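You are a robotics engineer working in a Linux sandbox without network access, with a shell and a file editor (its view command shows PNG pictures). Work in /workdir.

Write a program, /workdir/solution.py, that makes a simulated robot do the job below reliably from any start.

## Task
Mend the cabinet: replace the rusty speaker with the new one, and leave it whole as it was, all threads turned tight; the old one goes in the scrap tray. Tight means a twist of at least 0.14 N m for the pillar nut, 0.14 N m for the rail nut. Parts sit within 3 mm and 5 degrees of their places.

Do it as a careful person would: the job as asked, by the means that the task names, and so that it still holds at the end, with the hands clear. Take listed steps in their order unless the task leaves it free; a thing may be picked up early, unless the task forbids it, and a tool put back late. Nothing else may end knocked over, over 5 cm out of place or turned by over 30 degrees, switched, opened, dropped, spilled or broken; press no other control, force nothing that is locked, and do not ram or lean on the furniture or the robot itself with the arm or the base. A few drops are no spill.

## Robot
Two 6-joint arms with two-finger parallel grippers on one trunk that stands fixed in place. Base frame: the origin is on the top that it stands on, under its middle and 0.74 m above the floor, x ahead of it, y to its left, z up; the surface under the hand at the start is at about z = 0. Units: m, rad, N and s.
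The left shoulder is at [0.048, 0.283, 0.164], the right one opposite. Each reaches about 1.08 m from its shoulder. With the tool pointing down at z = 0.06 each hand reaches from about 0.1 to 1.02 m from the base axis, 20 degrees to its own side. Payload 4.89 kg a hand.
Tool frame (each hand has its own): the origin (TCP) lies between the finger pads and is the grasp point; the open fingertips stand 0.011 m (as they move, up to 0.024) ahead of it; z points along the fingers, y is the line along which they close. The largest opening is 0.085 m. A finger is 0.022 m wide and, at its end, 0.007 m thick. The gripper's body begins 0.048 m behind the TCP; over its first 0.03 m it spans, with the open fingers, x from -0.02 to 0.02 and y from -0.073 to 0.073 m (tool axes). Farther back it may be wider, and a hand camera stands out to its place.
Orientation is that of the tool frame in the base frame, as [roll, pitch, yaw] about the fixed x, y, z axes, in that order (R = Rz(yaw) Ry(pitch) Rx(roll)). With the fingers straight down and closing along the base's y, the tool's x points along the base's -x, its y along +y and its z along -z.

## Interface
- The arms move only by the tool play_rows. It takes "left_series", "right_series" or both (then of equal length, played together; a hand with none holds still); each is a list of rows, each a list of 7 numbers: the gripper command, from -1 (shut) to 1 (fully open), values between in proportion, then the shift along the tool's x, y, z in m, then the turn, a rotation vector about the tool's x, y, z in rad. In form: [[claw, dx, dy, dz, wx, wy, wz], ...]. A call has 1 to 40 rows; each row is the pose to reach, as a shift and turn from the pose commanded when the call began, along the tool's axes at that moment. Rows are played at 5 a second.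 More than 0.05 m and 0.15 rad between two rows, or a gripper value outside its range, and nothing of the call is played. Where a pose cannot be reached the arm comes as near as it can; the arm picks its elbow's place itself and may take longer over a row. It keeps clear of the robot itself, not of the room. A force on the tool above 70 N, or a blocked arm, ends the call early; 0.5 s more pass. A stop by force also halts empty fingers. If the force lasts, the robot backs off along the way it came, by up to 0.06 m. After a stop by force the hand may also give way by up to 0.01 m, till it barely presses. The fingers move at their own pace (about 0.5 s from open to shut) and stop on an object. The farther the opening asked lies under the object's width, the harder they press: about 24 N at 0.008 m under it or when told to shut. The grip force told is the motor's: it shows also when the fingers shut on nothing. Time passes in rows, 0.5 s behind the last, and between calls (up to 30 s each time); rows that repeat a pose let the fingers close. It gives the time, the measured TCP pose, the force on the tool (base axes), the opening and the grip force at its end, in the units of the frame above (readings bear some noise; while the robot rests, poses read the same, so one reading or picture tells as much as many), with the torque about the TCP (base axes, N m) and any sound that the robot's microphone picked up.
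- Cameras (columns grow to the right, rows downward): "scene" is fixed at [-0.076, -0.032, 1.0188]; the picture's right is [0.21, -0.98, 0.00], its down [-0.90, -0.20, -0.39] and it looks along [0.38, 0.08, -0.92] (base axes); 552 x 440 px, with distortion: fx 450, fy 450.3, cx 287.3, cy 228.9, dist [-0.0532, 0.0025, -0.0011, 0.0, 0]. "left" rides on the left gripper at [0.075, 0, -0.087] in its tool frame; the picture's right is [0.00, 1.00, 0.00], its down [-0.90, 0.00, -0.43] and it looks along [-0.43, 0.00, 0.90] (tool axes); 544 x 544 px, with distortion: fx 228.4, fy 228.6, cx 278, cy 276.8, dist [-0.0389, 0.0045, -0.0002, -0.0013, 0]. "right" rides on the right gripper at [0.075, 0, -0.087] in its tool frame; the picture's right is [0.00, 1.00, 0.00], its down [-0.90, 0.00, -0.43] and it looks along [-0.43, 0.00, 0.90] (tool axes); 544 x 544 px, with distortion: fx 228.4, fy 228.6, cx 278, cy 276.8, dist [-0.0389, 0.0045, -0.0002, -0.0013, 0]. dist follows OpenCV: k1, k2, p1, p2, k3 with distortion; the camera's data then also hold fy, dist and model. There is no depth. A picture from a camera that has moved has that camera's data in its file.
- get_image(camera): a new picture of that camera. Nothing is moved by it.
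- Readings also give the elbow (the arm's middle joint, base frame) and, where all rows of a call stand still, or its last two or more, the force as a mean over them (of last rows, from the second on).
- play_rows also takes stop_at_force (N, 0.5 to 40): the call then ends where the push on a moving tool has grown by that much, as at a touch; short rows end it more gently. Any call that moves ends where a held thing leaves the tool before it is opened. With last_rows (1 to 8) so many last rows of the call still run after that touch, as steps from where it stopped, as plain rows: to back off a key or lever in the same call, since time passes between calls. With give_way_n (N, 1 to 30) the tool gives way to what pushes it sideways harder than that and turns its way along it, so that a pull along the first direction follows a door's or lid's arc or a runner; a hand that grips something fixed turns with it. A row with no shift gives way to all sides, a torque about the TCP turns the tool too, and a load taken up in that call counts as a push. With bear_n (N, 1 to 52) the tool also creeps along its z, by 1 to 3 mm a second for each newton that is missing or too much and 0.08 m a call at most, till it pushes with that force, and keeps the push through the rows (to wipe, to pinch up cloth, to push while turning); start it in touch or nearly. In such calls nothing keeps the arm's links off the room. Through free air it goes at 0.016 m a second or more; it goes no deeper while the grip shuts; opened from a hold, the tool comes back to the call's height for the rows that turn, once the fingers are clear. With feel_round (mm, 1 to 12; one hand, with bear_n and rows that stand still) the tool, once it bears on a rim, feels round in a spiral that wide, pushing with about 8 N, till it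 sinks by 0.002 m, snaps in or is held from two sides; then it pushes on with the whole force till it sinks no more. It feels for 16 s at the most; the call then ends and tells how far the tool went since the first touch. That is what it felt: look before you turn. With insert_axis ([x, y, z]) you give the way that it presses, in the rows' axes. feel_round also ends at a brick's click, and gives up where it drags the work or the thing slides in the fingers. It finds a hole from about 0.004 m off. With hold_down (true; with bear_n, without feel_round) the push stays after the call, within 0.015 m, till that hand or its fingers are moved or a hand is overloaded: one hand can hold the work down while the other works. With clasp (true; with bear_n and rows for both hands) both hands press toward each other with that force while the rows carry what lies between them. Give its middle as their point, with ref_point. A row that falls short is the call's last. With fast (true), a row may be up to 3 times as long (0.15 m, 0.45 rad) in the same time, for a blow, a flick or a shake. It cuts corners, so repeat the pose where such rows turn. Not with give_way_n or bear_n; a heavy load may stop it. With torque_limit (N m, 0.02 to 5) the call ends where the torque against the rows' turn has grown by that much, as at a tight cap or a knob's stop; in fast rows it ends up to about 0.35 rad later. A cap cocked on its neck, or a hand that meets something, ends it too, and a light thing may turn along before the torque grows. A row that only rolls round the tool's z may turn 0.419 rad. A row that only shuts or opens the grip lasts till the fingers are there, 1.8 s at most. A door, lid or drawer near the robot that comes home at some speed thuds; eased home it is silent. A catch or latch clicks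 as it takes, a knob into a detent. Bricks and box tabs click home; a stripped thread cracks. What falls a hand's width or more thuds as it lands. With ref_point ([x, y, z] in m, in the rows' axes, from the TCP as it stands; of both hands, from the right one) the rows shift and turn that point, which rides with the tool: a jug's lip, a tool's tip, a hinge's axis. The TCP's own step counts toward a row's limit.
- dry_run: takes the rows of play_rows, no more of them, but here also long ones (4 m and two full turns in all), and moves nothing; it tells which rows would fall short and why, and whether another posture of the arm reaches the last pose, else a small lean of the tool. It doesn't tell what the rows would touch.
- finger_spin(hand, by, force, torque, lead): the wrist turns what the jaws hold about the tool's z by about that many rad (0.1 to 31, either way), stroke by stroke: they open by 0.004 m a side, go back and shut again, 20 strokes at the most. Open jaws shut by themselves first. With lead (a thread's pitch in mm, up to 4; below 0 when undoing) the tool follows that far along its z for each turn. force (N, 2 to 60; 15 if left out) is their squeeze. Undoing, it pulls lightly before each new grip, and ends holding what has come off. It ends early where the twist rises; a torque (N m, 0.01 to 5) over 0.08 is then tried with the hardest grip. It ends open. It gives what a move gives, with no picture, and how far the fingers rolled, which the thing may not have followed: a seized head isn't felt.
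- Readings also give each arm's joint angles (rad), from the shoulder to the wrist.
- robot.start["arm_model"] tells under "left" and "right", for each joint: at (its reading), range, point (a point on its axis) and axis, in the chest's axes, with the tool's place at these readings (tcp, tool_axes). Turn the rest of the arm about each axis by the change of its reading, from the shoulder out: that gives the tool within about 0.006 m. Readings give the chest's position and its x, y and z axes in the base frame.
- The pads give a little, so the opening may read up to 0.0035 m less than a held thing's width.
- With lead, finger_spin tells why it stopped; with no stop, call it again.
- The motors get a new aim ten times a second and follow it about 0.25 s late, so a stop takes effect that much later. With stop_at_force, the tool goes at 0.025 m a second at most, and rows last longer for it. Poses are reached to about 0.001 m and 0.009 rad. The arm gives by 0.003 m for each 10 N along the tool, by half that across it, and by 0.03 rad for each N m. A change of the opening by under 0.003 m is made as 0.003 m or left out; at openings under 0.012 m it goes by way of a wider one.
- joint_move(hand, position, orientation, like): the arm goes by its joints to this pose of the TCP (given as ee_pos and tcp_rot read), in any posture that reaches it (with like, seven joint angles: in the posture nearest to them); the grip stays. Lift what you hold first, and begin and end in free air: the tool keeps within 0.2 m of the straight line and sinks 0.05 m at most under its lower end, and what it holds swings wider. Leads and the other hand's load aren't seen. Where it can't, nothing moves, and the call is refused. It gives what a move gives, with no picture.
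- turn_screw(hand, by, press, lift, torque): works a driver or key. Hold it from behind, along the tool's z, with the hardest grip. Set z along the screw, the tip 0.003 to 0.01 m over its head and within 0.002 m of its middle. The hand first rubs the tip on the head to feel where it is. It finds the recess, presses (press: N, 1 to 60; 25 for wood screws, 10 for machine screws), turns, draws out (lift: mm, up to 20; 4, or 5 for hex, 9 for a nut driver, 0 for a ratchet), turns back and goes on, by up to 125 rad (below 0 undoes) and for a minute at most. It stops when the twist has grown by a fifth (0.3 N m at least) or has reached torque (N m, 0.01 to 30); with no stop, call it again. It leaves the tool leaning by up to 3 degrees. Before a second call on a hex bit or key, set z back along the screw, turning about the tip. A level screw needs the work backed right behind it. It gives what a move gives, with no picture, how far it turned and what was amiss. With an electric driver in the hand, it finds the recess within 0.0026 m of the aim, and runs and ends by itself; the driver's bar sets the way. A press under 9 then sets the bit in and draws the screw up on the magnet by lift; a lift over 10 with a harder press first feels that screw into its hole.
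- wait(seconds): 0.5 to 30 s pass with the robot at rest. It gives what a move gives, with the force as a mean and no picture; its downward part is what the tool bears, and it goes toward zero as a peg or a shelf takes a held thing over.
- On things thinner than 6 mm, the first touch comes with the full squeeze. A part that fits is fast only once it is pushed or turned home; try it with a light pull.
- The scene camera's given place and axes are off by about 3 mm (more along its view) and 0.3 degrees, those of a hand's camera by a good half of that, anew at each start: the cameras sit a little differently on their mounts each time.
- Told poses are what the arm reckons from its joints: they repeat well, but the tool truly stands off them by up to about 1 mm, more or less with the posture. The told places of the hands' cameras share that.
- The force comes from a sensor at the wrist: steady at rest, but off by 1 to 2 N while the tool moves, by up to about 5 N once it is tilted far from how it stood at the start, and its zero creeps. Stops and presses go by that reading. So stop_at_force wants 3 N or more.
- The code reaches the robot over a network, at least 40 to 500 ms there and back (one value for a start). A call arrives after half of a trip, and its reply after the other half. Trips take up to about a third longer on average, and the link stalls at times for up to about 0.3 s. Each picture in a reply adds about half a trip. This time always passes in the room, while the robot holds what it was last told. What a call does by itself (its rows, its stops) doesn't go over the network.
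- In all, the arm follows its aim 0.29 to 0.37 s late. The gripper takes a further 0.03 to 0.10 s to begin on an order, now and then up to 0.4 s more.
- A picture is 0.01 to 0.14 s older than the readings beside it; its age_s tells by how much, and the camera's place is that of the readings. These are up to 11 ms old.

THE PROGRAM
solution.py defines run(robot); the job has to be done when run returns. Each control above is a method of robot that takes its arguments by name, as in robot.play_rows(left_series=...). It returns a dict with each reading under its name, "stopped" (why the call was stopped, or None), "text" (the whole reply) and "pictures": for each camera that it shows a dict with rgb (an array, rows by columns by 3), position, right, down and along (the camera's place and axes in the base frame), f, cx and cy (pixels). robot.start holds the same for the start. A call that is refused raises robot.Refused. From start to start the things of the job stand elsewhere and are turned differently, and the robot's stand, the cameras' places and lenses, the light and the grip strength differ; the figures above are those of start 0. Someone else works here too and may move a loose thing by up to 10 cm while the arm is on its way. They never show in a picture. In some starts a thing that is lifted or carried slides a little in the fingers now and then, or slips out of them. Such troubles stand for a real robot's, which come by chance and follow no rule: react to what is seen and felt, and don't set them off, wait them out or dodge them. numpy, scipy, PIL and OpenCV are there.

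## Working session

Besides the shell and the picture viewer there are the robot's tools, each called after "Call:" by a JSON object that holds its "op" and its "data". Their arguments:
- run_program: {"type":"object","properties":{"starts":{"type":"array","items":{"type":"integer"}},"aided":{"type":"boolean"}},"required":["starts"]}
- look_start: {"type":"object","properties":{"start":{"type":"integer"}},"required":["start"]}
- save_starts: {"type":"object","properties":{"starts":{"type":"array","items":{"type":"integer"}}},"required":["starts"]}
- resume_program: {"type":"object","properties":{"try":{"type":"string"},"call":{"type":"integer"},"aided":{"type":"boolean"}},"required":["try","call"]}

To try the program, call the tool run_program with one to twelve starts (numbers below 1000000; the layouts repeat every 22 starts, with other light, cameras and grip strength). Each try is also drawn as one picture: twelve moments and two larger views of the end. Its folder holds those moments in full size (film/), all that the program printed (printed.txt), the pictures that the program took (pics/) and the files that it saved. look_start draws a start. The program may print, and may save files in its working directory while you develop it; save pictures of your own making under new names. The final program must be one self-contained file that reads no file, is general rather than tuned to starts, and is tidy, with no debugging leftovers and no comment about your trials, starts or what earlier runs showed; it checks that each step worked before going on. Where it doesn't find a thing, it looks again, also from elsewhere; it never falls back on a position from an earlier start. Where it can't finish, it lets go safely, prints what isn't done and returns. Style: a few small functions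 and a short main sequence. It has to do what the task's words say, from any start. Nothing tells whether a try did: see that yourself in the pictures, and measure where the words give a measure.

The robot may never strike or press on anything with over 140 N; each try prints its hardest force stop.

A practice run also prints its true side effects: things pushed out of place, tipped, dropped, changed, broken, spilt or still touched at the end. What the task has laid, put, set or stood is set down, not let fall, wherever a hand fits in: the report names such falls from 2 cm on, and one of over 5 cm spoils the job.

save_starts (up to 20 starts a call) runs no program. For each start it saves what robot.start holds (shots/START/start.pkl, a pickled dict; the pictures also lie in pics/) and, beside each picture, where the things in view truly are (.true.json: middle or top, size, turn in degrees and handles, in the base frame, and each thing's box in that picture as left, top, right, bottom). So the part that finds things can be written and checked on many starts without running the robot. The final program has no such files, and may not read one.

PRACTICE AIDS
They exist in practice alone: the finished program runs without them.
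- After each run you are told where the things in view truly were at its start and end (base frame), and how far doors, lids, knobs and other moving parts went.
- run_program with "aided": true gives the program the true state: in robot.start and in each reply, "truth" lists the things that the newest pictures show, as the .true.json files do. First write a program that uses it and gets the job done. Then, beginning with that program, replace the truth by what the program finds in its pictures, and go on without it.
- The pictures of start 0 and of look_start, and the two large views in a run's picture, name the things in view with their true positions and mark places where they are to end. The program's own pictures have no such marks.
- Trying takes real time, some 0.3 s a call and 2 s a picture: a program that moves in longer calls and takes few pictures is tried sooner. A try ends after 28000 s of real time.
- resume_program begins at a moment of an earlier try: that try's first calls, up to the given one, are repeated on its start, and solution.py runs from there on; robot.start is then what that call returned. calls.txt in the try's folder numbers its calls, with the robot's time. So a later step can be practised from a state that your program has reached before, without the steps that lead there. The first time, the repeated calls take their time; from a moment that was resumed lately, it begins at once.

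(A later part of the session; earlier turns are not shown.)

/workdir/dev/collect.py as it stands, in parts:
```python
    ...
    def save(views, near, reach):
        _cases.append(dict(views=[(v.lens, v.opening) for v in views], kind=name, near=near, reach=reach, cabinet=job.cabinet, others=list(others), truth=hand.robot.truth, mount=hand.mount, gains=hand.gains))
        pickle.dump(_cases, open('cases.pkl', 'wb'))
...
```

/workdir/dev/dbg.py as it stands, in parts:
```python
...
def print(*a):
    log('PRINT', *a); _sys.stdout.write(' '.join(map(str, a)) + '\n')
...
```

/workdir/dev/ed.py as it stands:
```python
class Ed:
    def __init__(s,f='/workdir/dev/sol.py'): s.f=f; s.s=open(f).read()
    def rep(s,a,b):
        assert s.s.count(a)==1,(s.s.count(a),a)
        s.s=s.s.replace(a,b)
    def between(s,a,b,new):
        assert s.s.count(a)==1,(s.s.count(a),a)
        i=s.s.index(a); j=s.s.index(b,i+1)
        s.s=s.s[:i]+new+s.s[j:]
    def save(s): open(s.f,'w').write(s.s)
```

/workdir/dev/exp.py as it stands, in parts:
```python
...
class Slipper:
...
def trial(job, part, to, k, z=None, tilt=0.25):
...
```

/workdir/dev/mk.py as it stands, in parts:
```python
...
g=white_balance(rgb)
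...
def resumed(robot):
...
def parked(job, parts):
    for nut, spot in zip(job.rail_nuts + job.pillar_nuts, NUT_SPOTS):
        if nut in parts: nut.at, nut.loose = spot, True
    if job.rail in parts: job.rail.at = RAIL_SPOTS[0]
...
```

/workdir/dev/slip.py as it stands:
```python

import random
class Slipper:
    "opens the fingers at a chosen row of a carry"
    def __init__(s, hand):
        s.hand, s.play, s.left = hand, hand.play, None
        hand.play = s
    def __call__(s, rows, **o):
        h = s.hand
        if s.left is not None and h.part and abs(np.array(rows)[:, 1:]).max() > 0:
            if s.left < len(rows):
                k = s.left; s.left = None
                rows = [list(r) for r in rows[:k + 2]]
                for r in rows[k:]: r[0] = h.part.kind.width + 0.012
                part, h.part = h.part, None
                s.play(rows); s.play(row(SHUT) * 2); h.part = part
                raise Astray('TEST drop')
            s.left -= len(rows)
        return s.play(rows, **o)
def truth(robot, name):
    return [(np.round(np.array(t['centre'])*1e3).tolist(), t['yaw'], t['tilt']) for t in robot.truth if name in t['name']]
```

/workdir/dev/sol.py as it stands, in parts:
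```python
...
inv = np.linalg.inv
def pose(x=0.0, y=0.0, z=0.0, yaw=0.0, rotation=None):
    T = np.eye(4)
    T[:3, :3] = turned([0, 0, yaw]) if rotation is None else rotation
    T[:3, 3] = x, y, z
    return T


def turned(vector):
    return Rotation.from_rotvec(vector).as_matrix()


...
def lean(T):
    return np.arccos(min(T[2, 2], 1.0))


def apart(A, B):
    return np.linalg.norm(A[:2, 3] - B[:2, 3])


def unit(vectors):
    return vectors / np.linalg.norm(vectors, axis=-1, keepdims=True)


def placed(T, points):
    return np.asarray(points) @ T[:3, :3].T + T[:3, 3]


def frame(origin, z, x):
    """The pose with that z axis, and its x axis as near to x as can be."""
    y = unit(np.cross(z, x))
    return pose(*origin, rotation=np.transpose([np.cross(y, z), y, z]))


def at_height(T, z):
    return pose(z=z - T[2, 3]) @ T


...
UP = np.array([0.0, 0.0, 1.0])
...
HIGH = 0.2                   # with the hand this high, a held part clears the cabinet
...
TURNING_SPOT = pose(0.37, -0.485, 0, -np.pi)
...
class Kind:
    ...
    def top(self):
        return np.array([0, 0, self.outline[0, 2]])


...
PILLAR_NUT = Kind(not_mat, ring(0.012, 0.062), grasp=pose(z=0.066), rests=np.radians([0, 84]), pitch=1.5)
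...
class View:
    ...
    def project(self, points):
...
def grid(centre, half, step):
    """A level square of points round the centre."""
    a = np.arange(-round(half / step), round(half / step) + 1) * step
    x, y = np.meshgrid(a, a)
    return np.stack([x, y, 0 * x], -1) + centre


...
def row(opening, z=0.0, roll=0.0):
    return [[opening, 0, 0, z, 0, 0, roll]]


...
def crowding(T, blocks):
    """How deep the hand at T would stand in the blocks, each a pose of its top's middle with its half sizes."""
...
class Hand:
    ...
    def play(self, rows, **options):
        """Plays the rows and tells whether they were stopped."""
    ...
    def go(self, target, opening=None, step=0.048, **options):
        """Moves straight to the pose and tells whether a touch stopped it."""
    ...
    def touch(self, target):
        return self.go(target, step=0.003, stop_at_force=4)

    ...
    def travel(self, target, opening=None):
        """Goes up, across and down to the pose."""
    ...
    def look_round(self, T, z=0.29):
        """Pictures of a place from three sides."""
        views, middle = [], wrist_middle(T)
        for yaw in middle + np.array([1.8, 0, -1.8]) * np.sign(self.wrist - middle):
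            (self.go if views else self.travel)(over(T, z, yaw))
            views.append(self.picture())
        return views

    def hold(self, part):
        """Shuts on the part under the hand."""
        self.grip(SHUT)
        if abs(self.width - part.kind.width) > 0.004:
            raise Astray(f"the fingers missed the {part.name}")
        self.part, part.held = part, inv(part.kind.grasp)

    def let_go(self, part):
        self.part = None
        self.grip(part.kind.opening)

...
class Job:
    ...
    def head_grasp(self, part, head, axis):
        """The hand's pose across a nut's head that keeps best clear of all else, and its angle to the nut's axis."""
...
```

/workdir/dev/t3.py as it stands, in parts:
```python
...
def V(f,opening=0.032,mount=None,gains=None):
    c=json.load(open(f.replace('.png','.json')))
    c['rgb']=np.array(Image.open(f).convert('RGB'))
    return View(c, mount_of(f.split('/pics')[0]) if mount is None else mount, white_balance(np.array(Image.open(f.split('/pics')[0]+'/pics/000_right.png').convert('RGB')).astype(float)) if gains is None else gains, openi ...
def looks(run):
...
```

View /workdir/runs/028_start94/film.png

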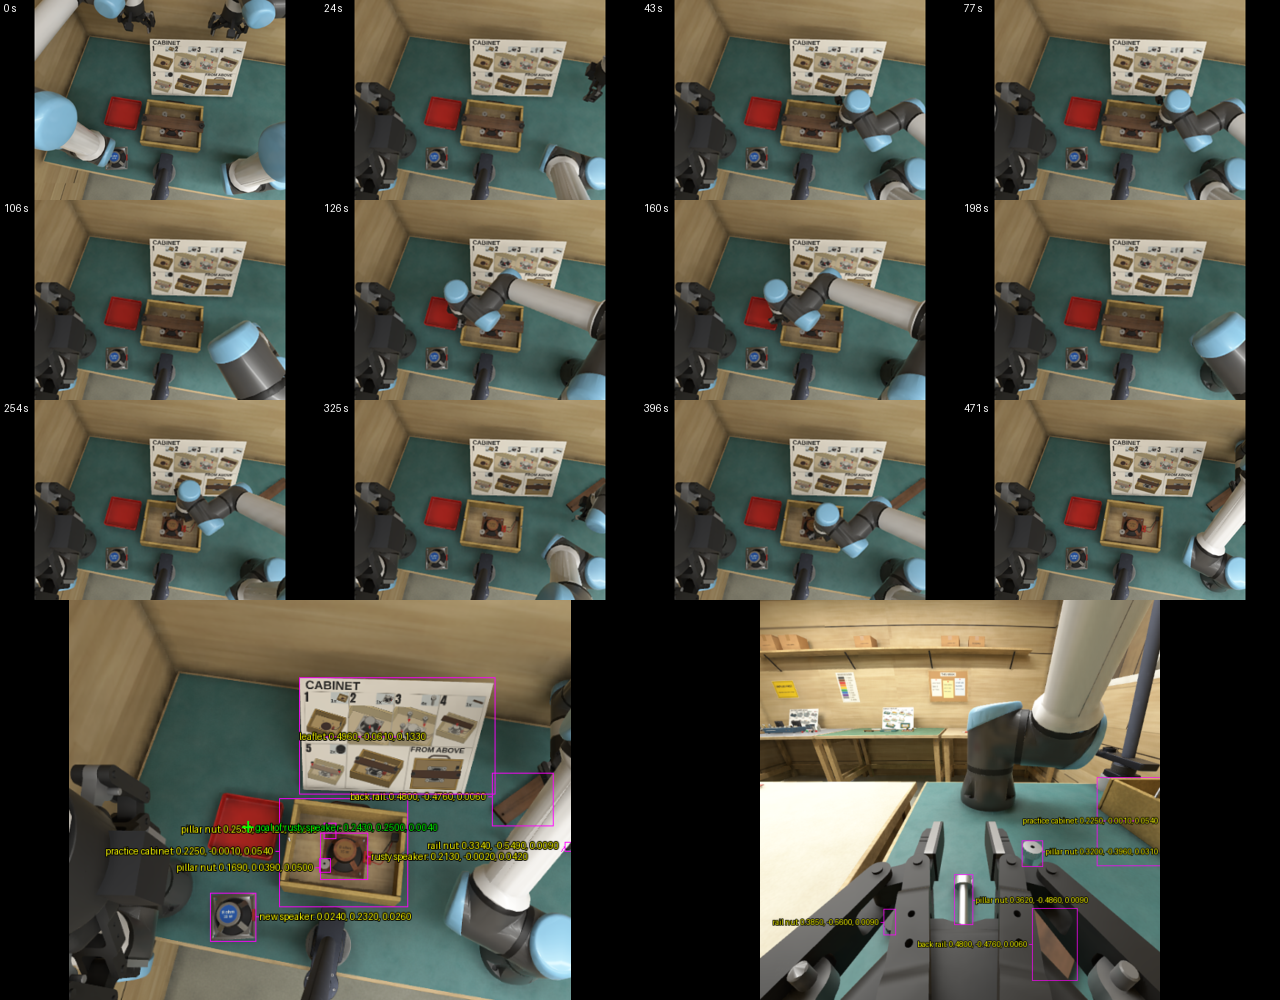

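```bash
cd /workdir; python3 dev/ana.py runs/028_start* | cut -c1-200; cd dev; cat > c13.py <<'E'
from t3 import *
run='../runs/028_start94'
ls=[x for x in looks(run) if 'right_nut' in x[1]]
out=[]
for f,l,a,w in ls:
    v=V(f,w); p=v.project(np.array([0.185,-0.06,0.028])).round().astype(int)
    h=60 if len(out)<3 else 90
    im=np.pad(v.rgb.clip(0,255).astype(np.uint8),((h,h),(h,h),(0,0)))[p[1]:p[1]+2*h,p[0]:p[0]+2*h]
    out.append(cv2.resize(im,(480,480),interpolation=cv2.INTER_CUBIC))
Image.fromarray(np.vstack([np.hstack(out[:3]),np.hstack(out[3:])])).save('/tmp/m.png')
E
python3 c13.py; sed -n 205,218p ../runs/028_start94/log.txt | cut -c1-200; sed -n 250,258p ../runs/028_start94/log.txt | cut -c100-500
```

```text
== runs/028_start85 grip 35 twist [0.3, 0.32, 0.28, 0.29, 0.28, 0.29] feel 0 looks 23
   PRINT The speaker is replaced and all nuts are tight.
== runs/028_start86 grip 37 twist [0.28, 0.38, 0.26, 0.28, 0.26, 0.34] feel 0 looks 19
   PRINT the fingers missed the rail nut
   PRINT The speaker is replaced and all nuts are tight.
== runs/028_start87 grip 38 twist [0.3, 0.28, 0.31, 0.3, 0.32, 0.29] feel 0 looks 26
   PRINT The speaker is replaced and all nuts are tight.
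== runs/028_start88 grip 43 twist [0.26, 0.3, 0.25, 0.28, 0.34, 0.28] feel 0 looks 17
   PRINT the rail slipped out of the fingers
   PRINT The speaker is replaced and all nuts are tight.
== runs/028_start89 grip 26 twist [0.27, 0.31, 0.28, 0.27, 0.3, 0.29] feel 0 looks 15
   PRINT The speaker is replaced and all nuts are tight.
== runs/028_start90 grip 27 twist [0.26, 0.23, 0.24, 0.24, 0.27, 0.29] feel 0 looks 16
   PRINT The speaker is replaced and all nuts are tight.
== runs/028_start91 grip 34 twist [0.28, 0.3, 0.31, 0.26, 0.26, 0.3] feel 3 looks 18
    slide 207 set_down.look. None -> [0.0, 0.0, -62.7, 0.0, 0.0, 0.0]  
   PRINT the rusty speaker slipped out of the fingers
    slide 265 find_cabinet.l None -> [0.9, -0.0, -59.7, 0.36, -0.31, -2.32]  
    slide 294 line_up.look.p [0.2, -0.4, -66.2, -0.15, -0.24, 0.03] -> [0.2, -0.4, -64.1, -0.15, -0.24, 0.03]  
   PRINT The speaker is replaced and all nuts are tight.
== runs/028_start92 grip 27 twist [0.26, 0.28, 0.3, 0.27, 0.34, 0.26] feel 0 looks 27
   PRINT the rusty speaker slipped out of the fingers
    slide 337 find_cabinet.l None -> [-0.2, -0.1, -70.1, 0.02, -0.35, -0.15]  
   PRINT The speaker is replaced and all nuts are tight.
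== runs/028_start93 grip 40 twist [0.27, 0.3, 0.35, 0.28, 0.35, 0.25] feel 1 looks 26
    slide 87 set_down.look. None -> [-19.0, 0.1, -29.5, 0.84, -4.3, -0.11]  
   PRINT The speaker is replaced and all nuts are tight.
== runs/028_start94 grip  twist [] feel 0 looks 0
   PRINT the pillar nut slipped out of the fingers
   PRINT Stopped: the hand did not get where it was sent. Not done: remove pillar nut, remove pillar nut, remove pillar nut, discard rusty speaker, insta
   PRINT The hand could not be cleared: the hand did not get where it was sent.
== runs/028_start95 grip 21 twist [0.24, 0.24, 0.22, 0.21, 0.24, 0.24] feel 1 looks 19
   PRINT The speaker is replaced and all nuts are tight.
== runs/028_start96 grip 27 twist [0.26, 0.26, 0.31, 0.28, 0.36, 0.28] feel 0 looks 24
    slide 87 set_down.look. None -> [-18.0, -0.3, -29.5, 1.05, -3.54, 0.02]  
    slide 248 find_cabinet.l None -> [0.4, -0.4, -61.4, 0.08, 0.26, -2.83]  
    slide 482 find_cabinet.l None -> [-20.3, -0.4, -30.1, -0.24, -4.02, -0.01]  
   PRINT The speaker is replaced and all nuts are tight.
136 take_out.unscrew.play t353 [172.2,-45.2,86.9] q0.64 F [2.2,-3.9,-4.6] T [0.23,-0.01,-0.05] w22.0 g39   
137 take_out.unscrew.play t362 [172.5,-44.9,87.3] q0.77 F [3.8,0.5,-5.1] T [0.08,-0.04,-0.02] w23.1 g39   
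138 take_out.unscrew.play t370 [172.6,-44.9,88.4] q0.71 F [0.2,-0.1,-5.6] T [0.09,-0.09,0.0] w23.1 g39   
139 take_out.unscrew.play t379 [172.1,-45.4,89.1] q0.67 F [1.4,-3.7,-4.0] T [0.15,-0.07,0.01] w22.4 g38   
140 take_out.unscrew.play t387 [172.6,-44.9,90.1] q0.79 F [3.9,0.8,-5.7] T [0.17,0.03,-0.04] w23.4 g39   
141 take_out.unscrew.play t396 [172.3,-44.5,92.7] q0.73 F [0.1,0.3,-0.4] T [-0.06,0.0,-0.03] w22.0 g40   
142 unscrew.on_thread.play t397 [172.3,-44.6,94.6] q0.73 F [0.0,-0.3,-0.3] T [0.05,-0.04,-0.03] w22.0 g39   
143 unscrew.on_thread.play t398 [172.4,-44.6,96.6] q0.73 F [-0.3,-0.4,-0.2] T [0.09,-0.04,-0.03] w22.0 g38   
144 hold.grip.play t400 [172.4,-44.7,96.6] q0.73 F [-0.3,-0.5,-0.2] T [0.05,-0.04,-0.03] w22.0 g39   
145 lift.go.play t402 [172.3,-44.8,121.7] q0.73 F [0.3,-1.3,0.7] T [0.18,0.02,-0.02] w22.0 g39 {'stop_at_force': 6}  
146 take_out.roll.play t404 [172.3,-45.0,122.2] q-1.52 F [0.0,0.1,0.7] T [0.0,-0.03,-0.01] w22.0 g39   
147 rise.go.play t405 [172.0,-44.7,200.2] q-1.52 F [0.3,-1.4,-0.3] T [0.2,0.02,-0.02] w22.0 g39   
148 travel.go.play t406 [232.8,-175.1,200.2] q-1.64 F [-0.1,-0.2,0.5] T [0.02,-0.01,-0.03] w0.0 g28  STOP4: the held thing left the tool; the command 
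PRINT the pillar nut slipped out of the fingers
   
{'stop_at_force': 4} STOP7: the force on the tool changed by as much  
   
w31.8 g0  STOP1: the arm was blocked (hand on something ou ['the right wrist leant on something, up to 63 N', 'hardest press of base, trunk or arm so far: 55 N', 'stops so far: 1']
TOP3: the arm was blocked; the commanded pose i ['the right wrist leant on something, up to 25 N', 'hardest press of base, trunk or arm so far: 55 N', 'stops so far: 2']
ut, remove pillar nut, discard rusty speaker, install new speaker, install pillar nut, install pillar nut, install pillar nut, install pillar nut, install rail, install rail nut, install rail nut
 STOP4: the arm was blocked; the commanded pose i ['the right wrist leant on something, up to 31 N', 'hardest press of base, trunk or arm so far: 55 N', 'stops so far: 3']
```

View /tmp/m.png

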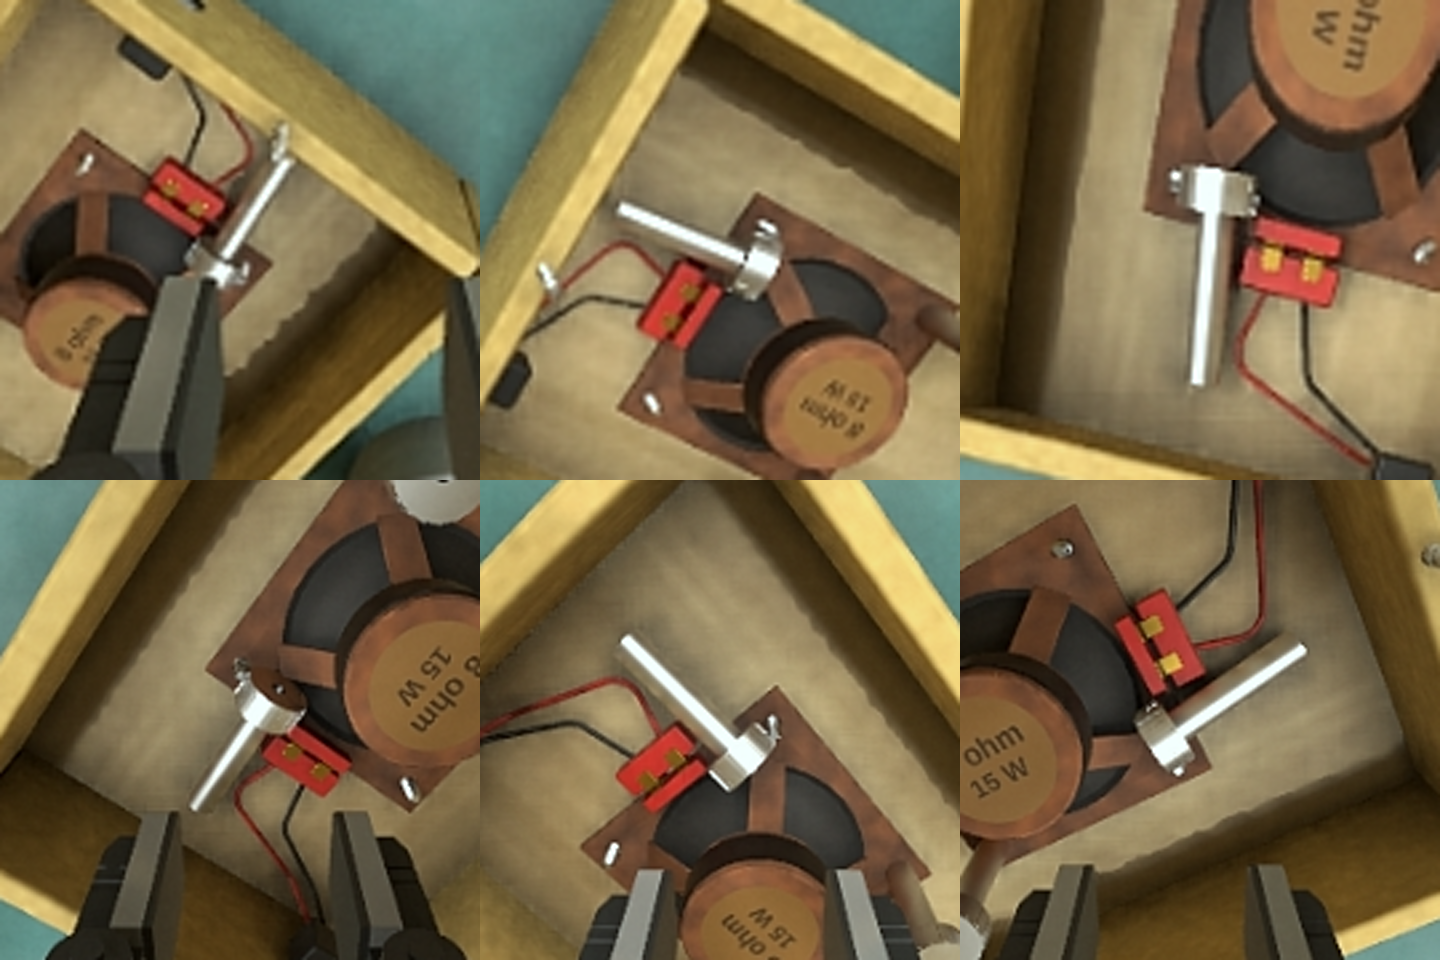

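```bash
cd /workdir/dev; cat > e41.py <<'E'
from ed import Ed
e=Ed()
e.rep('''    pitch: float = 0.0          # how far the bench lets the hand pitch over to stand a nut up
''','')
e.rep(', pitch=1.25)',')'); e.rep(', pitch=1.5)',')')
e.rep('''HEAD = 0.011 ''','''TILTING = 0.9                # the hand may tilt this far to stand a nut up
HEAD = 0.011 ''')
e.rep("TURNING_SPOT = pose(0.37, -0.485, 0, -np.pi)","TURNING_SPOT = pose(0.37, -0.485)")
e.between('''        grasps = [frame(head''','''    def right_nut''','''        grasps = [frame(head, unit(z), axis - [0.02, 0, 0]) for z in grid(UP, 0.7, 0.07).reshape(-1, 3)]
        room = apart(pose(*head), TURNING_SPOT) < 0.03
        return min(((T, np.arccos(np.clip(axis @ T[:3, 2], -1, 1))) for T in grasps),
                   key=lambda g: crowding(g[0] @ pose(z=0.012), blocks) + 0.03 * lean(g[0]) ** 2 + 0.1 * room * max(g[1] - TILTING, 0))

    def stand_up(self, part, head, axis):
        """Takes a nut by its head and turns it as upright as it goes. A pillar that would topple is laid out for a better grasp."""
        hand, kind = self.hand, part.kind
        grasp, angle = self.head_grasp(part, head, axis)
        hand.travel(grasp @ pose(z=0.11), kind.opening + 0.002)
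        hand.go(grasp @ pose(z=0.05))
        if hand.go(grasp @ pose(z=0.003), step=0.005, stop_at_force=5):
            hand.play(row(hand.asked, 0.002))
        hand.hold(part)
        depth = (inv(grasp) @ hand.aim)[2, 3]
        hand.go(hand.aim @ pose(z=0.06), step=0.01, stop_at_force=8)
        tilt = kind.rests[-1] if kind is PILLAR_NUT and angle > TILTING else max(angle - TILTING, 0)
        spot = TURNING_SPOT @ pose(z=max((kind.top[2] - HEAD / 2) * np.cos(tilt), 0.011), yaw=np.pi * (tilt < kind.rests[-1]))
        target = spot @ pose(rotation=turned([0, tilt - angle, 0])) @ pose(z=depth)
        hand.travel(at_height(spot, HIGH))
        hand.travel(pose(z=0.02) @ target)
        hand.touch(pose(z=-0.008) @ target)
        hand.let_go(part)
        hand.play(row(hand.asked, 0.04))
        hand.travel(at_height(spot, HIGH))

''')
e.rep("for _ in range(4):\n            views = self.hand.look_round(near)","for _ in range(5):\n            views = self.hand.look_round(near)")
e.save()
E
python3 e41.py; grep -n "def head_grasp" -A62 sol.py; grep -n "fasten.look\|set_down.look" ../runs/028_start89/log.txt | cut -c1-60; cat exp.py | tail -22
```

```text
859:    def head_grasp(self, part, head, axis):
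860-        """The hand's pose across a nut's head that keeps best clear of all else, and its angle to the nut's axis."""
861-        blocks = [(pose(y=y, z=0.084), 0.134, 0.005) for y in (0.098, -0.098)] + [(pose(x, z=0.084), 0.005, 0.103) for x in (0.128, -0.128)]
862-        blocks += [(pose(z=0.068), 0.026, 0.026)] + [(pose(z=0.096), 0.139, 0.026)] * (self.rail.at is None)
863-        blocks = [(self.cabinet @ T, x, y) for T, x, y in blocks] + [(T, 0.012, 0.012) for T in self.other_nuts(part)] + [TRUNK]
864-        grasps = [frame(head, unit(z), axis - [0.02, 0, 0]) for z in grid(UP, 0.7, 0.07).reshape(-1, 3)]
865-        room = apart(pose(*head), TURNING_SPOT) < 0.03
866-        return min(((T, np.arccos(np.clip(axis @ T[:3, 2], -1, 1))) for T in grasps),
867-                   key=lambda g: crowding(g[0] @ pose(z=0.012), blocks) + 0.03 * lean(g[0]) ** 2 + 0.1 * room * max(g[1] - TILTING, 0))
868-
869-    def stand_up(self, part, head, axis):
870-        """Takes a nut by its head and turns it as upright as it goes. A pillar that would topple is laid out for a better grasp."""
871-        hand, kind = self.hand, part.kind
872-        grasp, angle = self.head_grasp(part, head, axis)
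873-        hand.travel(grasp @ pose(z=0.11), kind.opening + 0.002)
874-        hand.go(grasp @ pose(z=0.05))
875-        if hand.go(grasp @ pose(z=0.003), step=0.005, stop_at_force=5):
876-            hand.play(row(hand.asked, 0.002))
877-        hand.hold(part)
878-        depth = (inv(grasp) @ hand.aim)[2, 3]
879-        hand.go(hand.aim @ pose(z=0.06), step=0.01, stop_at_force=8)
880-        tilt = kind.rests[-1] if kind is PILLAR_NUT and angle > TILTING else max(angle - TILTING, 0)
881-        spot = TURNING_SPOT @ pose(z=max((kind.top[2] - HEAD / 2) * np.cos(tilt), 0.011), yaw=np.pi * (tilt < kind.rests[-1]))
882-        target = spot @ pose(rotation=turned([0, tilt - angle, 0])) @ pose(z=depth)
883-        hand.travel(at_height(spot, HIGH))
884-        hand.travel(pose(z=0.02) @ target)
885-        hand.touch(pose(z=-0.008) @ target)
886-        hand.let_go(part)
887-        hand.play(row(hand.asked, 0.04))
888-        hand.travel(at_height(spot, HIGH))
889-
890-    def right_nut(self, part, near):
891-        """Finds a fallen nut and sees to it that it stands upright on the bench, within reach. Tells where."""
892-        others = self.other_nuts(part)
893-        for _ in range(5):
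894-            views = self.hand.look_round(near)
895-            head, axis, score = locate_nut(views, part.kind, near, 0.15, self.cabinet, others)
896-            if score < 0.2:
897-                break
898-            near = pose(*head[:2], 0, -1.8)
899-            close = self.hand.look_round(near, max(head[2] + 0.12, 0.15))
900-            standing = standing_nut(close, part.kind, near)
901-            head, axis = standing or locate_nut(views + close, part.kind, near, 0.02, self.cabinet, others)[:2]
902-            if standing and axis[2] > 0 and apart(near, ARM_BASE) > KEEP_OUT + 0.005:
903-                break
904-            self.stand_up(part, head, axis)
905-            near = pose(*TURNING_SPOT[:2, 3], 0, -1.8)
906-        return near
907-
908-    def retrieve(self, part):
909-        """Takes a part anew from wherever it has come to lie."""
910-        hand, kind = self.hand, part.kind
911-        near = pose(*hand.pose[:2, 3], 0, heading(hand.pose))
912-        if kind in NUTS:
913-            if apart(near, self.cabinet @ part.home) < 0.02:
914-                try:
915-                    return self.take_out(part)
916-                except Astray as trouble:
917-                    print(trouble)
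918-                    hand.let_go(part)
919-            near = self.right_nut(part, near)
920-        else:
921-            T = locate(hand.look_round(near), kind, near)
63:38 set_down.look.picture LOOK 
70:43 set_down.look.picture LOOK 
103:68 set_down.look.picture LOOK 
110:73 set_down.look.picture LOOK 
132:87 set_down.look.picture LOOK 
140:92 set_down.look.picture LOOK 
174:117 set_down.look.picture LOOK 
181:122 set_down.look.picture LOOK 
216:147 set_down.look.picture LOOK 
223:152 set_down.look.picture LOOK 
259:177 set_down.look.picture LOOK 
266:182 set_down.look.picture LOOK 
303:207 set_down.look.picture LOOK 
310:212 set_down.look.picture LOOK 
344:230 set_down.look.picture LOOK 
352:235 set_down.look.picture LOOK 
395:257 fasten.look.picture LOOK 
438:282 fasten.look.picture LOOK 
509:335 fasten.look.picture LOOK 
587:391 fasten.look.picture LOOK 
657:445 fasten.look.picture LOOK 
735:497 fasten.look.picture LOOK 
779:523 fasten.look.picture LOOK 
851:579 fasten.look.picture LOOK 
    global _job; _job = job
    hand = job.hand
    print('TRIAL', part.name, to, k, z)
    job.pick_up(part)
    try:
        if z:
            hand.travel(pose(*to[:2], z, to[2]) @ pose(rotation=turned([0, tilt, 0]))); job.slip.left = 0; hand.go(pose(z=0.004) @ hand.aim)
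        job.slip.left = k
        hand.travel(pose(*to[:2], HIGH, to[2]))
    except Astray:
        hand.let_go(part)
    job.move(part, job.retrieve, job.park)
def _run(robot):
    job = resumed(robot); job.slip = Slipper(job.hand)
    parked(job, job.rail_nuts + job.pillar_nuts + [job.rail])
    p, r = job.pillar_nuts, job.rail_nuts
    c = lambda x, y, a=-1.6: (*placed(job.cabinet, [x, y, 0])[:2], a)
    for a in [(p[3], (0.28, -0.25, -1.8), 0, 0.12), (r[0], (0.28, -0.25, -1.6), 0, 0.1, 0.7), (p[2], c(0.04, 0.05, -1.6), 0, 0.14), (p[1], c(-0.06, 0.04, -1.0), 0, 0.17)]:
        try:
            trial(job, *a)
        except Trouble as t:
            print('FAILED', t); job.hand.let_go(a[0])
```

```bash
cd /workdir/dev; python3 - <<'E'
from ed import Ed
e=Ed()
e.rep("0.1 * room * max(g[1] - TILTING, 0))","0.1 * room * max(g[1] - TILTING + 0.1, 0))")
e.save()
E
cat > tr1.py <<'E'
def _run(robot):
    job = resumed(robot); job.slip = Slipper(job.hand)
    parked(job, job.rail_nuts + job.pillar_nuts + [job.rail])
    p, r = job.pillar_nuts, job.rail_nuts
    c = lambda x, y, a=-1.6: (*placed(job.cabinet, [x, y, 0])[:2], a)
    for a in [(p[3], (0.28, -0.25, -1.8), 0, 0.12), (r[0], (0.28, -0.25, -3.14), 0, 0.1, -0.7), (p[2], c(0.06, 0.05, -1.6), 0, 0.14), (p[1], c(-0.06, 0.04, -1.0), 0, 0.17), (r[1], c(0.085, 0.0, -1.6), 0, 0.15), (p[0], c(0.05, -0.05), 3)]:
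        try:
            trial(job, *a)
        except Trouble as t:
            print('FAILED', t); job.hand.let_go(a[0])
E
cat slip.py nutdrop.py tr1.py > exp.py; cd ..; python3 dev/mk.py runs/028_start89 dev/exp.py; sed -n 255,259p runs/028_start89/calls.txt | cut -c1-150
```

```text
255 631.8 s play_rows
256 632.7 s play_rows
257 632.8 s get_image
258 634.0 s play_rows
259 636.5 s play_rows
```

Call:
{"op": "resume_program", "data": {"try": "028_start89", "call": 257, "aided": true}}

```text
start 89: the program ran to its end; ended at 1822 s after 699 calls; force stops 1, the hardest at 70 N; side effects: none; picture: runs/029_start89/film.png
truly, at the start (base frame, m): practice cabinet middle [0.217, -0.028, 0.054], turned -92.0 degrees; new speaker middle [0.045, 0.22, 0.026], turned -102.0 degrees; back rail middle [0.204, -0.028, 0.09], turned -92.0 degrees; pillar nut middle [0.164, 0.016, 0.05], turned -92.0 degrees; pillar nut middle [0.248, 0.012, 0.05], turned -92.0 degrees; pillar nut middle [0.161, -0.068, 0.05], turned -92.0 degrees; pillar nut middle [0.245, -0.072, 0.05], turned -92.0 degrees; rail nut middle [0.21, 0.101, 0.104], turned -92.0 degrees; rail nut middle [0.199, -0.157, 0.104], turned -92.0 degrees; rusty speaker middle [0.204, -0.028, 0.042], turned -92.0 degrees; scrap tray top [0.243, 0.25, 0.004], turned -90.0 degrees; leaflet middle [0.517, -0.096, 0.133], turned -89.0 degrees; scrap tray middle [0.243, 0.25, 0.014], turned -90.0 degrees
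truly, at the end (base frame, m): 
9, 9] t84
   est [339, -505, 9] t84 s0.60 true [338, -504, 9] t84 [309, -479, 9] t84
   est [339, -505, 9] t84 s0.60 true [338, -504, 9] t84 [309, -479, 9] t84
   est [371, -484, 31] t0 s0.75 true [371, -484, 31] t0 [308, -479, 9] t84
TRIAL pillar nut (np.float64(0.24734126330506975), np.float64(0.030267016099477993), -1.0) 0 0.17
   est [267, 14, 25] t84 s0.30 true [308, -479, 9] t84 [267, 16, 25] t85
   est [268, 14, 26] t85 s0.29 true [308, -479, 9] t84 [267, 16, 25] t85
the fingers missed the pillar nut
   est [263, 14, 25] t84 s0.43 true [308, -479, 9] t84 [266, 16, 25] t85
   est [263, 14, 30] t83 s0.37 true [308, -479, 9] t84 [266, 16, 25] t85
the fingers missed the pillar nut
   est [451, -58, 31] t0 s0.33 true [308, -479, 9] t84 [265, 16, 25] t85
   est [451, -58, 31] t0 s0.27 true [308, -479, 9] t84 [265, 16, 25] t85
the fingers missed the pillar nut
   est [457, -60, 31] t0 s0.25 true [308, -479, 9] t84 [265, 16, 25] t85
   est [455, -59, 31] t0 s0.23 true [308, -479, 9] t84 [265, 16, 25] t85
the fingers missed the pillar nut
   est [447, 58, 31] t0 s0.26 true [308, -479, 9] t84 [265, 16, 25] t85
   est [448, 58, 31] t0 s0.20 true [308, -479, 9] t84 [265, 16, 25] t85
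the fingers missed the pillar nut
   est [455, -58, 31] t0 s0.30 true [308, -479, 9] t84 [265, 16, 25] t85
   est [457, -59, 31] t0 s0.28 true [308, -479, 9] t84 [265, 16, 25] t85
the fingers missed the pillar nut
FAILED the pillar nut keeps going astray
TRIAL rail nut (np.float64(0.20106762728507102), np.float64(-0.11285443795087981), -1.6) 0 0.15
   est [199, -116, 24] t0 s0.64 true [198, -116, 25] t0
   est [199, -116, 24] t0 s0.71 true [198, -116, 25] t0
   est [371, -486, 8] t0 s0.84 true [370, -485, 9] t0
TRIAL pillar nut (np.float64(0.15263849372599483), np.float64(-0.07571121484467697), -1.6) 3 None
   est [298, -405, 9] t84 s0.68 true [308, -479, 9] t84 [265, 16, 25] t85 [297, -404, 9] t84
   est [298, -405, 9] t84 s0.59 true [308, -479, 9] t84 [265, 16, 25] t85 [297, -404, 9] t84
   est [305, -479, 9] t84 s0.51 true [307, -479, 9] t84 [265, 16, 25] t85 [342, -479, 26] t123
   est [307, -479, 9] t84 s0.51 true [307, -479, 9] t84 [265, 16, 25] t85 [342, -479, 26] t123
   est [362, -482, 31] t0 s0.33 true [350, -483, 31] t24 [265, 16, 25] t85 [376, -485, 32] t175
   est [362, -482, 31] t0 s0.30 true [350, -483, 31] t24 [265, 16, 25] t85 [376, -485, 32] t175
   est [345, -533, 9] t84 s0.62 true
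   est [345, -533, 9] t84 s0.49 true
FAILED the hand did not get where it was sent
```

```bash
cd /workdir; cat runs/029_start89/printed.txt | cut -c1-130 | head -40; grep -n "stand_up\|TRIAL\|STOP\|FAILED\|hold.grip" runs/029_start89/log.txt | cut -c1-190 | head -70
```

```text
TRIAL pillar nut (0.28, -0.25, -1.8) 0 0.12
   est [279, -247, 9] t84 s0.68 true [277, -249, 9] t84
   est [278, -247, 9] t84 s0.55 true [277, -249, 9] t84
FAILED the hand did not get where it was sent
TRIAL rail nut (0.28, -0.25, -3.14) 0 0.1
   est [264, -268, 8] t0 s0.66 true [262, -266, 10] t47
   est [263, -268, 9] t180 s0.71 true [262, -266, 10] t47
   est [379, -489, 8] t0 s0.71 true [378, -491, 10] t47
   est [378, -490, 10] t47 s0.68 true [378, -491, 10] t47
   est [371, -485, 8] t0 s0.80 true [371, -485, 9] t0
TRIAL pillar nut (np.float64(0.2521084357017441), np.float64(-0.09005452838587336), -1.6) 0 0.14
   est [265, -104, 25] t84 s0.35 true [268, -101, 25] t84 [310, -479, 9] t84
   est [265, -105, 25] t84 s0.32 true [268, -101, 25] t84 [310, -479, 9] t84
the fingers missed the pillar nut
   est [261, -104, 28] t85 s0.34 true [265, -103, 25] t84 [310, -479, 9] t84
   est [260, -104, 27] t84 s0.33 true [265, -103, 25] t84 [310, -479, 9] t84
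the fingers missed the pillar nut
   est [252, -105, 25] t84 s0.36 true [255, -105, 25] t84 [310, -479, 9] t84
   est [251, -106, 27] t84 s0.34 true [255, -105, 25] t84 [310, -479, 9] t84
the fingers missed the pillar nut
   est [236, -99, 27] t84 s0.34 true [239, -101, 26] t87 [310, -479, 9] t84
   est [237, -99, 30] t84 s0.27 true [239, -101, 26] t87 [310, -479, 9] t84
   est [339, -505, 9] t84 s0.60 true [338, -504, 9] t84 [309, -479, 9] t84
   est [339, -505, 9] t84 s0.60 true [338, -504, 9] t84 [309, -479, 9] t84
   est [371, -484, 31] t0 s0.75 true [371, -484, 31] t0 [308, -479, 9] t84
TRIAL pillar nut (np.float64(0.24734126330506975), np.float64(0.030267016099477993), -1.0) 0 0.17
   est [267, 14, 25] t84 s0.30 true [308, -479, 9] t84 [267, 16, 25] t85
   est [268, 14, 26] t85 s0.29 true [308, -479, 9] t84 [267, 16, 25] t85
the fingers missed the pillar nut
   est [263, 14, 25] t84 s0.43 true [308, -479, 9] t84 [266, 16, 25] t85
   est [263, 14, 30] t83 s0.37 true [308, -479, 9] t84 [266, 16, 25] t85
the fingers missed the pillar nut
   est [451, -58, 31] t0 s0.33 true [308, -479, 9] t84 [265, 16, 25] t85
   est [451, -58, 31] t0 s0.27 true [308, -479, 9] t84 [265, 16, 25] t85
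the fingers missed the pillar nut
   est [457, -60, 31] t0 s0.25 true [308, -479, 9] t84 [265, 16, 25] t85
   est [455, -59, 31] t0 s0.23 true [308, -479, 9] t84 [265, 16, 25] t85
the fingers missed the pillar nut
   est [447, 58, 31] t0 s0.26 true [308, -479, 9] t84 [265, 16, 25] t85
   est [448, 58, 31] t0 s0.20 true [308, -479, 9] t84 [265, 16, 25] t85
1:PRINT TRIAL pillar nut (0.28, -0.25, -1.8) 0 0.12
52:36 go.play t688 [268.2,-264.2,29.1] q-1.99 F [1.2,0.4,1.5] T [0.05,0.11,-0.07] w34.7 g0 {'stop_at_force': 5} STOP9: the force on the tool changed by as much  
53:37 stand_up.play t689 [268.2,-263.3,31.1] q-1.99 F [0.5,-0.4,-0.5] T [0.02,0.06,-0.02] w34.7 g0   
62:PRINT FAILED the hand did not get where it was sent
64:PRINT TRIAL rail nut (0.28, -0.25, -3.14) 0 0.1
117:84 go.play t780 [264.6,-267.2,23.8] q0.00 F [-2.7,-0.5,9.6] T [0.19,-0.05,0.03] w33.6 g0 {'stop_at_force': 5} STOP9: the force on the tool changed by as much  
118:85 stand_up.play t781 [264.4,-267.2,25.9] q-0.00 F [-0.1,-0.5,-1.1] T [0.07,0.02,-0.02] w33.6 g0   
126:93 go.play t800 [385.9,-485.5,23.7] q-3.28 F [0.4,-0.3,0.0] T [0.01,0.07,-0.08] w24.4 g26 {'stop_at_force': 4} STOP9: the force on the tool changed by as much  
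128:95 stand_up.play t802 [416.9,-485.3,48.2] q-3.27 F [-0.4,-0.5,-1.1] T [0.04,0.07,-0.12] w31.9 g0   
156:116 go.play t845 [380.7,-488.9,24.6] q-5.47 F [0.5,-0.4,0.9] T [-0.01,-0.01,-0.02] w35.3 g0 {'stop_at_force': 5} STOP10: the force on the tool changed by as much 
157:117 stand_up.play t846 [380.8,-488.8,26.7] q-5.47 F [-0.3,-0.4,-0.5] T [0.06,-0.01,-0.02] w34.7 g0   
164:124 go.play t861 [380.3,-484.8,25.0] q-3.25 F [0.9,-0.9,0.7] T [0.09,0.11,-0.13] w22.7 g26 {'stop_at_force': 4} STOP8: the force on the tool changed by as much  
166:126 stand_up.play t863 [408.3,-484.9,54.0] q-3.24 F [-0.2,-0.3,-1.6] T [0.02,0.13,-0.09] w31.6 g0   
200:149 go.play t895 [370.9,-485.1,38.9] q-1.80 F [-0.4,-0.1,-0.3] T [0.02,-0.06,-0.02] w31.6 g0 {'stop_at_force': 8} STOP4: the force on the tool changed by as much  
226:165 go.play t912 [336.1,-550.7,26.2] q-1.80 F [-0.2,-0.2,-0.3] T [0.03,-0.05,-0.01] w23.2 g26 {'stop_at_force': 4} STOP7: the force on the tool changed by as much  
233:PRINT TRIAL pillar nut (np.float64(0.2521084357017441), np.float64(-0.09005452838587336), -1.6) 0 0.14
285:205 go.play t976 [248.4,-82.5,47.6] q-4.23 F [0.7,-1.3,0.3] T [0.09,0.06,0.03] w34.7 g0 {'stop_at_force': 5} STOP9: the force on the tool changed by as much  
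286:206 stand_up.play t977 [247.1,-82.6,49.2] q-4.23 F [0.5,-0.7,-0.7] T [0.1,0.05,0.0] w34.7 g0   
315:227 go.play t1016 [248.7,-80.4,47.7] q-4.44 F [-0.5,0.1,1.0] T [-0.06,0.03,-0.02] w35.3 g0 {'stop_at_force': 5} STOP9: the force on the tool changed by as much  
316:228 stand_up.play t1017 [247.4,-80.7,49.3] q-4.45 F [0.4,0.2,-0.7] T [-0.06,0.03,-0.02] w34.7 g0   
345:249 go.play t1056 [248.4,-80.6,47.3] q-4.79 F [0.4,-0.1,0.3] T [0.02,0.07,0.03] w34.7 g0 {'stop_at_force': 5} STOP9: the force on the tool changed by as much  
346:250 stand_up.play t1057 [247.6,-80.8,48.8] q-4.79 F [0.2,-0.3,-1.2] T [0.01,-0.02,0.01] w34.7 g0   
375:271 go.play t1099 [218.5,-114.2,47.3] q-2.30 F [0.0,0.2,1.3] T [0.0,0.11,0.01] w34.7 g0 {'stop_at_force': 5} STOP10: the force on the tool changed by as much 
376:272 stand_up.play t1100 [218.7,-114.0,49.5] q-2.30 F [0.3,0.6,0.0] T [-0.05,0.11,-0.03] w34.7 g0   
384:280 go.play t1117 [369.1,-485.7,42.2] q-6.28 F [-0.3,0.3,-0.7] T [-0.06,-0.04,-0.01] w22.1 g26 {'stop_at_force': 4} STOP5: the force on the tool changed by as much  
386:282 stand_up.play t1119 [363.7,-484.7,82.3] q-6.28 F [0.9,0.3,-1.6] T [-0.06,0.11,-0.04] w32.5 g0   
413:302 go.play t1157 [370.2,-486.7,26.2] q-5.84 F [1.6,0.6,0.3] T [-0.1,0.18,-0.03] w35.3 g0 {'stop_at_force': 5} STOP9: the force on the tool changed by as much  
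414:303 stand_up.play t1158 [370.9,-485.7,27.3] q-5.84 F [0.7,0.5,-1.0] T [-0.09,0.14,-0.01] w35.3 g0   
421:310 go.play t1174 [384.8,-484.6,70.3] q-3.25 F [0.0,-0.3,0.2] T [-0.02,0.05,-0.05] w22.4 g26 {'stop_at_force': 4} STOP9: the force on the tool changed by as much  
423:312 stand_up.play t1176 [413.2,-484.7,98.4] q-3.25 F [0.0,0.4,-1.3] T [-0.05,0.12,-0.02] w32.5 g0   
469:343 go.play t1218 [307.8,-305.1,66.3] q-1.80 F [-0.1,0.2,-0.2] T [-0.02,-0.05,0.01] w23.2 g26 {'stop_at_force': 4} STOP7: the force on the tool changed by as much  
476:PRINT TRIAL pillar nut (np.float64(0.24734126330506975), np.float64(0.030267016099477993), -1.0) 0 0.17
528:383 go.play t1282 [251.0,36.6,42.5] q-4.05 F [0.6,0.3,1.4] T [-0.05,0.16,-0.03] w35.3 g0 {'stop_at_force': 5} STOP10: the force on the tool changed by as much 
529:384 stand_up.play t1282 [250.0,36.5,44.6] q-4.05 F [1.0,-0.2,0.0] T [0.0,0.13,-0.02] w34.7 g0   
558:405 go.play t1323 [314.9,-10.7,88.3] q-1.10 F [2.5,1.2,-0.8] T [-0.03,0.07,-0.06] w32.8 g1  STOP2: the force on the tool passed its limit at ['stops so far: 1, the hardest at 70 N']
559:406 go.play t1324 [315.0,-10.9,88.0] q-1.10 F [2.5,0.6,-2.2] T [-0.1,0.07,-0.04] w32.8 g1 {'stop_at_force': 5} STOP2: the force on the tool changed by as much  ['stops so far: 1, the har
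560:407 stand_up.play t1326 [314.9,-10.9,89.9] q-1.10 F [0.3,0.3,-1.2] T [-0.04,0.12,-0.02] w35.6 g0   ['stops so far: 1, the hardest at 70 N']
589:428 go.play t1367 [450.8,-57.8,99.5] q-3.14 F [0.2,-0.2,-0.1] T [0.03,0.06,-0.02] w34.7 g0 {'stop_at_force': 5} STOP4: the force on the tool changed by as much  ['stops so far: 1, the ha
590:429 stand_up.play t1368 [450.5,-57.6,101.9] q-3.14 F [0.2,-0.9,-0.7] T [0.13,0.03,-0.02] w34.7 g0   ['stops so far: 1, the hardest at 70 N']
619:450 go.play t1407 [454.9,-59.2,105.8] q-3.15 F [-0.3,0.0,-0.6] T [-0.04,0.06,-0.01] w34.7 g0 {'stop_at_force': 5} STOP2: the force on the tool changed by as much  ['stops so far: 1, the 
620:451 stand_up.play t1408 [454.8,-58.9,108.0] q-3.15 F [0.5,0.1,-0.4] T [-0.04,0.08,-0.01] w34.7 g0   ['stops so far: 1, the hardest at 70 N']
649:472 go.play t1448 [448.0,57.6,97.3] q-3.14 F [0.2,0.1,-1.2] T [-0.04,0.04,-0.01] w34.7 g0 {'stop_at_force': 5} STOP4: the force on the tool changed by as much  ['stops so far: 1, the har
650:473 stand_up.play t1448 [447.7,57.5,99.4] q-3.14 F [1.1,-0.1,-0.5] T [-0.01,0.16,-0.01] w34.7 g0   ['stops so far: 1, the hardest at 70 N']
679:494 go.play t1487 [456.3,-58.0,104.0] q-3.14 F [-0.2,0.2,-0.4] T [-0.03,0.05,0.0] w34.7 g0 {'stop_at_force': 5} STOP3: the force on the tool changed by as much  ['stops so far: 1, the ha
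680:495 stand_up.play t1488 [456.9,-57.9,107.0] q-3.14 F [1.1,-0.1,-0.4] T [0.0,0.17,-0.01] w34.7 g0   ['stops so far: 1, the hardest at 70 N']
684:PRINT FAILED the pillar nut keeps going astray
686:PRINT TRIAL rail nut (np.float64(0.20106762728507102), np.float64(-0.11285443795087981), -1.6) 0 0.15
737:534 go.play t1552 [198.6,-115.3,40.3] q-1.85 F [0.3,0.1,1.4] T [0.04,0.01,-0.01] w34.7 g0 {'stop_at_force': 5} STOP10: the force on the tool changed by as much ['stops so far: 1, the har
738:535 stand_up.play t1553 [198.3,-115.4,42.0] q-1.85 F [0.2,-0.8,-0.5] T [0.1,0.05,-0.01] w34.7 g0   ['stops so far: 1, the hardest at 70 N']
745:542 go.play t1567 [370.0,-485.4,25.8] q-3.14 F [1.0,-0.4,1.4] T [0.03,0.13,0.0] w23.2 g26 {'stop_at_force': 4} STOP10: the force on the tool changed by as much ['stops so far: 1, the har
747:544 stand_up.play t1569 [373.1,-485.4,65.5] q-3.14 F [0.2,0.2,-0.5] T [-0.03,0.05,-0.02] w32.5 g0   ['stops so far: 1, the hardest at 70 N']
793:575 go.play t1610 [385.0,-560.9,27.6] q-1.80 F [0.1,-0.1,0.5] T [-0.02,0.01,-0.02] w24.1 g26 {'stop_at_force': 4} STOP7: the force on the tool changed by as much  ['stops so far: 1, the 
800:PRINT TRIAL pillar nut (np.float64(0.15263849372599483), np.float64(-0.07571121484467697), -1.6) 3 None
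848:611 go.play t1664 [285.3,-425.7,27.5] q-2.26 F [-0.5,-0.2,1.9] T [0.05,-0.04,-0.03] w34.7 g0 {'stop_at_force': 5} STOP9: the force on the tool changed by as much  ['stops so far: 1, the 
849:612 stand_up.play t1665 [285.1,-425.5,29.6] q-2.26 F [0.6,-0.4,0.4] T [0.03,0.09,-0.04] w34.7 g0   ['stops so far: 1, the hardest at 70 N']
857:620 go.play t1681 [367.3,-484.7,47.0] q-6.28 F [0.5,0.4,0.5] T [-0.09,0.11,-0.03] w22.1 g26 {'stop_at_force': 4} STOP3: the force on the tool changed by as much  ['stops so far: 1, the h
859:622 stand_up.play t1684 [362.3,-484.7,86.8] q-6.28 F [0.2,0.0,0.2] T [-0.01,0.08,-0.03] w32.5 g0   ['stops so far: 1, the hardest at 70 N']
886:642 go.play t1721 [332.4,-480.7,23.5] q-6.33 F [0.8,-0.5,1.1] T [0.0,0.05,-0.03] w32.5 g0 {'stop_at_force': 5} STOP10: the force on the tool changed by as much ['stops so far: 1, the har
887:643 stand_up.play t1722 [332.0,-480.6,25.2] q-6.33 F [0.3,-0.9,-0.6] T [0.08,0.07,-0.02] w32.5 g0   ['stops so far: 1, the hardest at 70 N']
893:649 go.play t1731 [369.7,-485.1,49.5] q-6.29 F [0.0,-0.2,0.5] T [-0.03,-0.03,-0.03] w19.6 g23 {'stop_at_force': 4} STOP2: the force on the tool changed by as much  ['stops so far: 1, the
895:651 stand_up.play t1734 [369.4,-484.3,89.2] q-6.29 F [-0.4,-0.1,0.1] T [-0.02,-0.02,-0.04] w31.9 g0   ['stops so far: 1, the hardest at 70 N']
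928:677 go.play t1783 [370.1,-484.0,77.9] q-3.14 F [-0.6,-0.2,0.5] T [0.02,-0.03,-0.01] w22.4 g26 {'stop_at_force': 4} STOP3: the force on the tool changed by as much  ['stops so far: 1, the
930:679 stand_up.play t1785 [369.9,-483.9,117.7] q-3.14 F [0.6,-0.8,0.3] T [0.09,0.12,-0.04] w31.9 g0   ['stops so far: 1, the hardest at 70 N']
957:PRINT FAILED the hand did not get where it was sent
```

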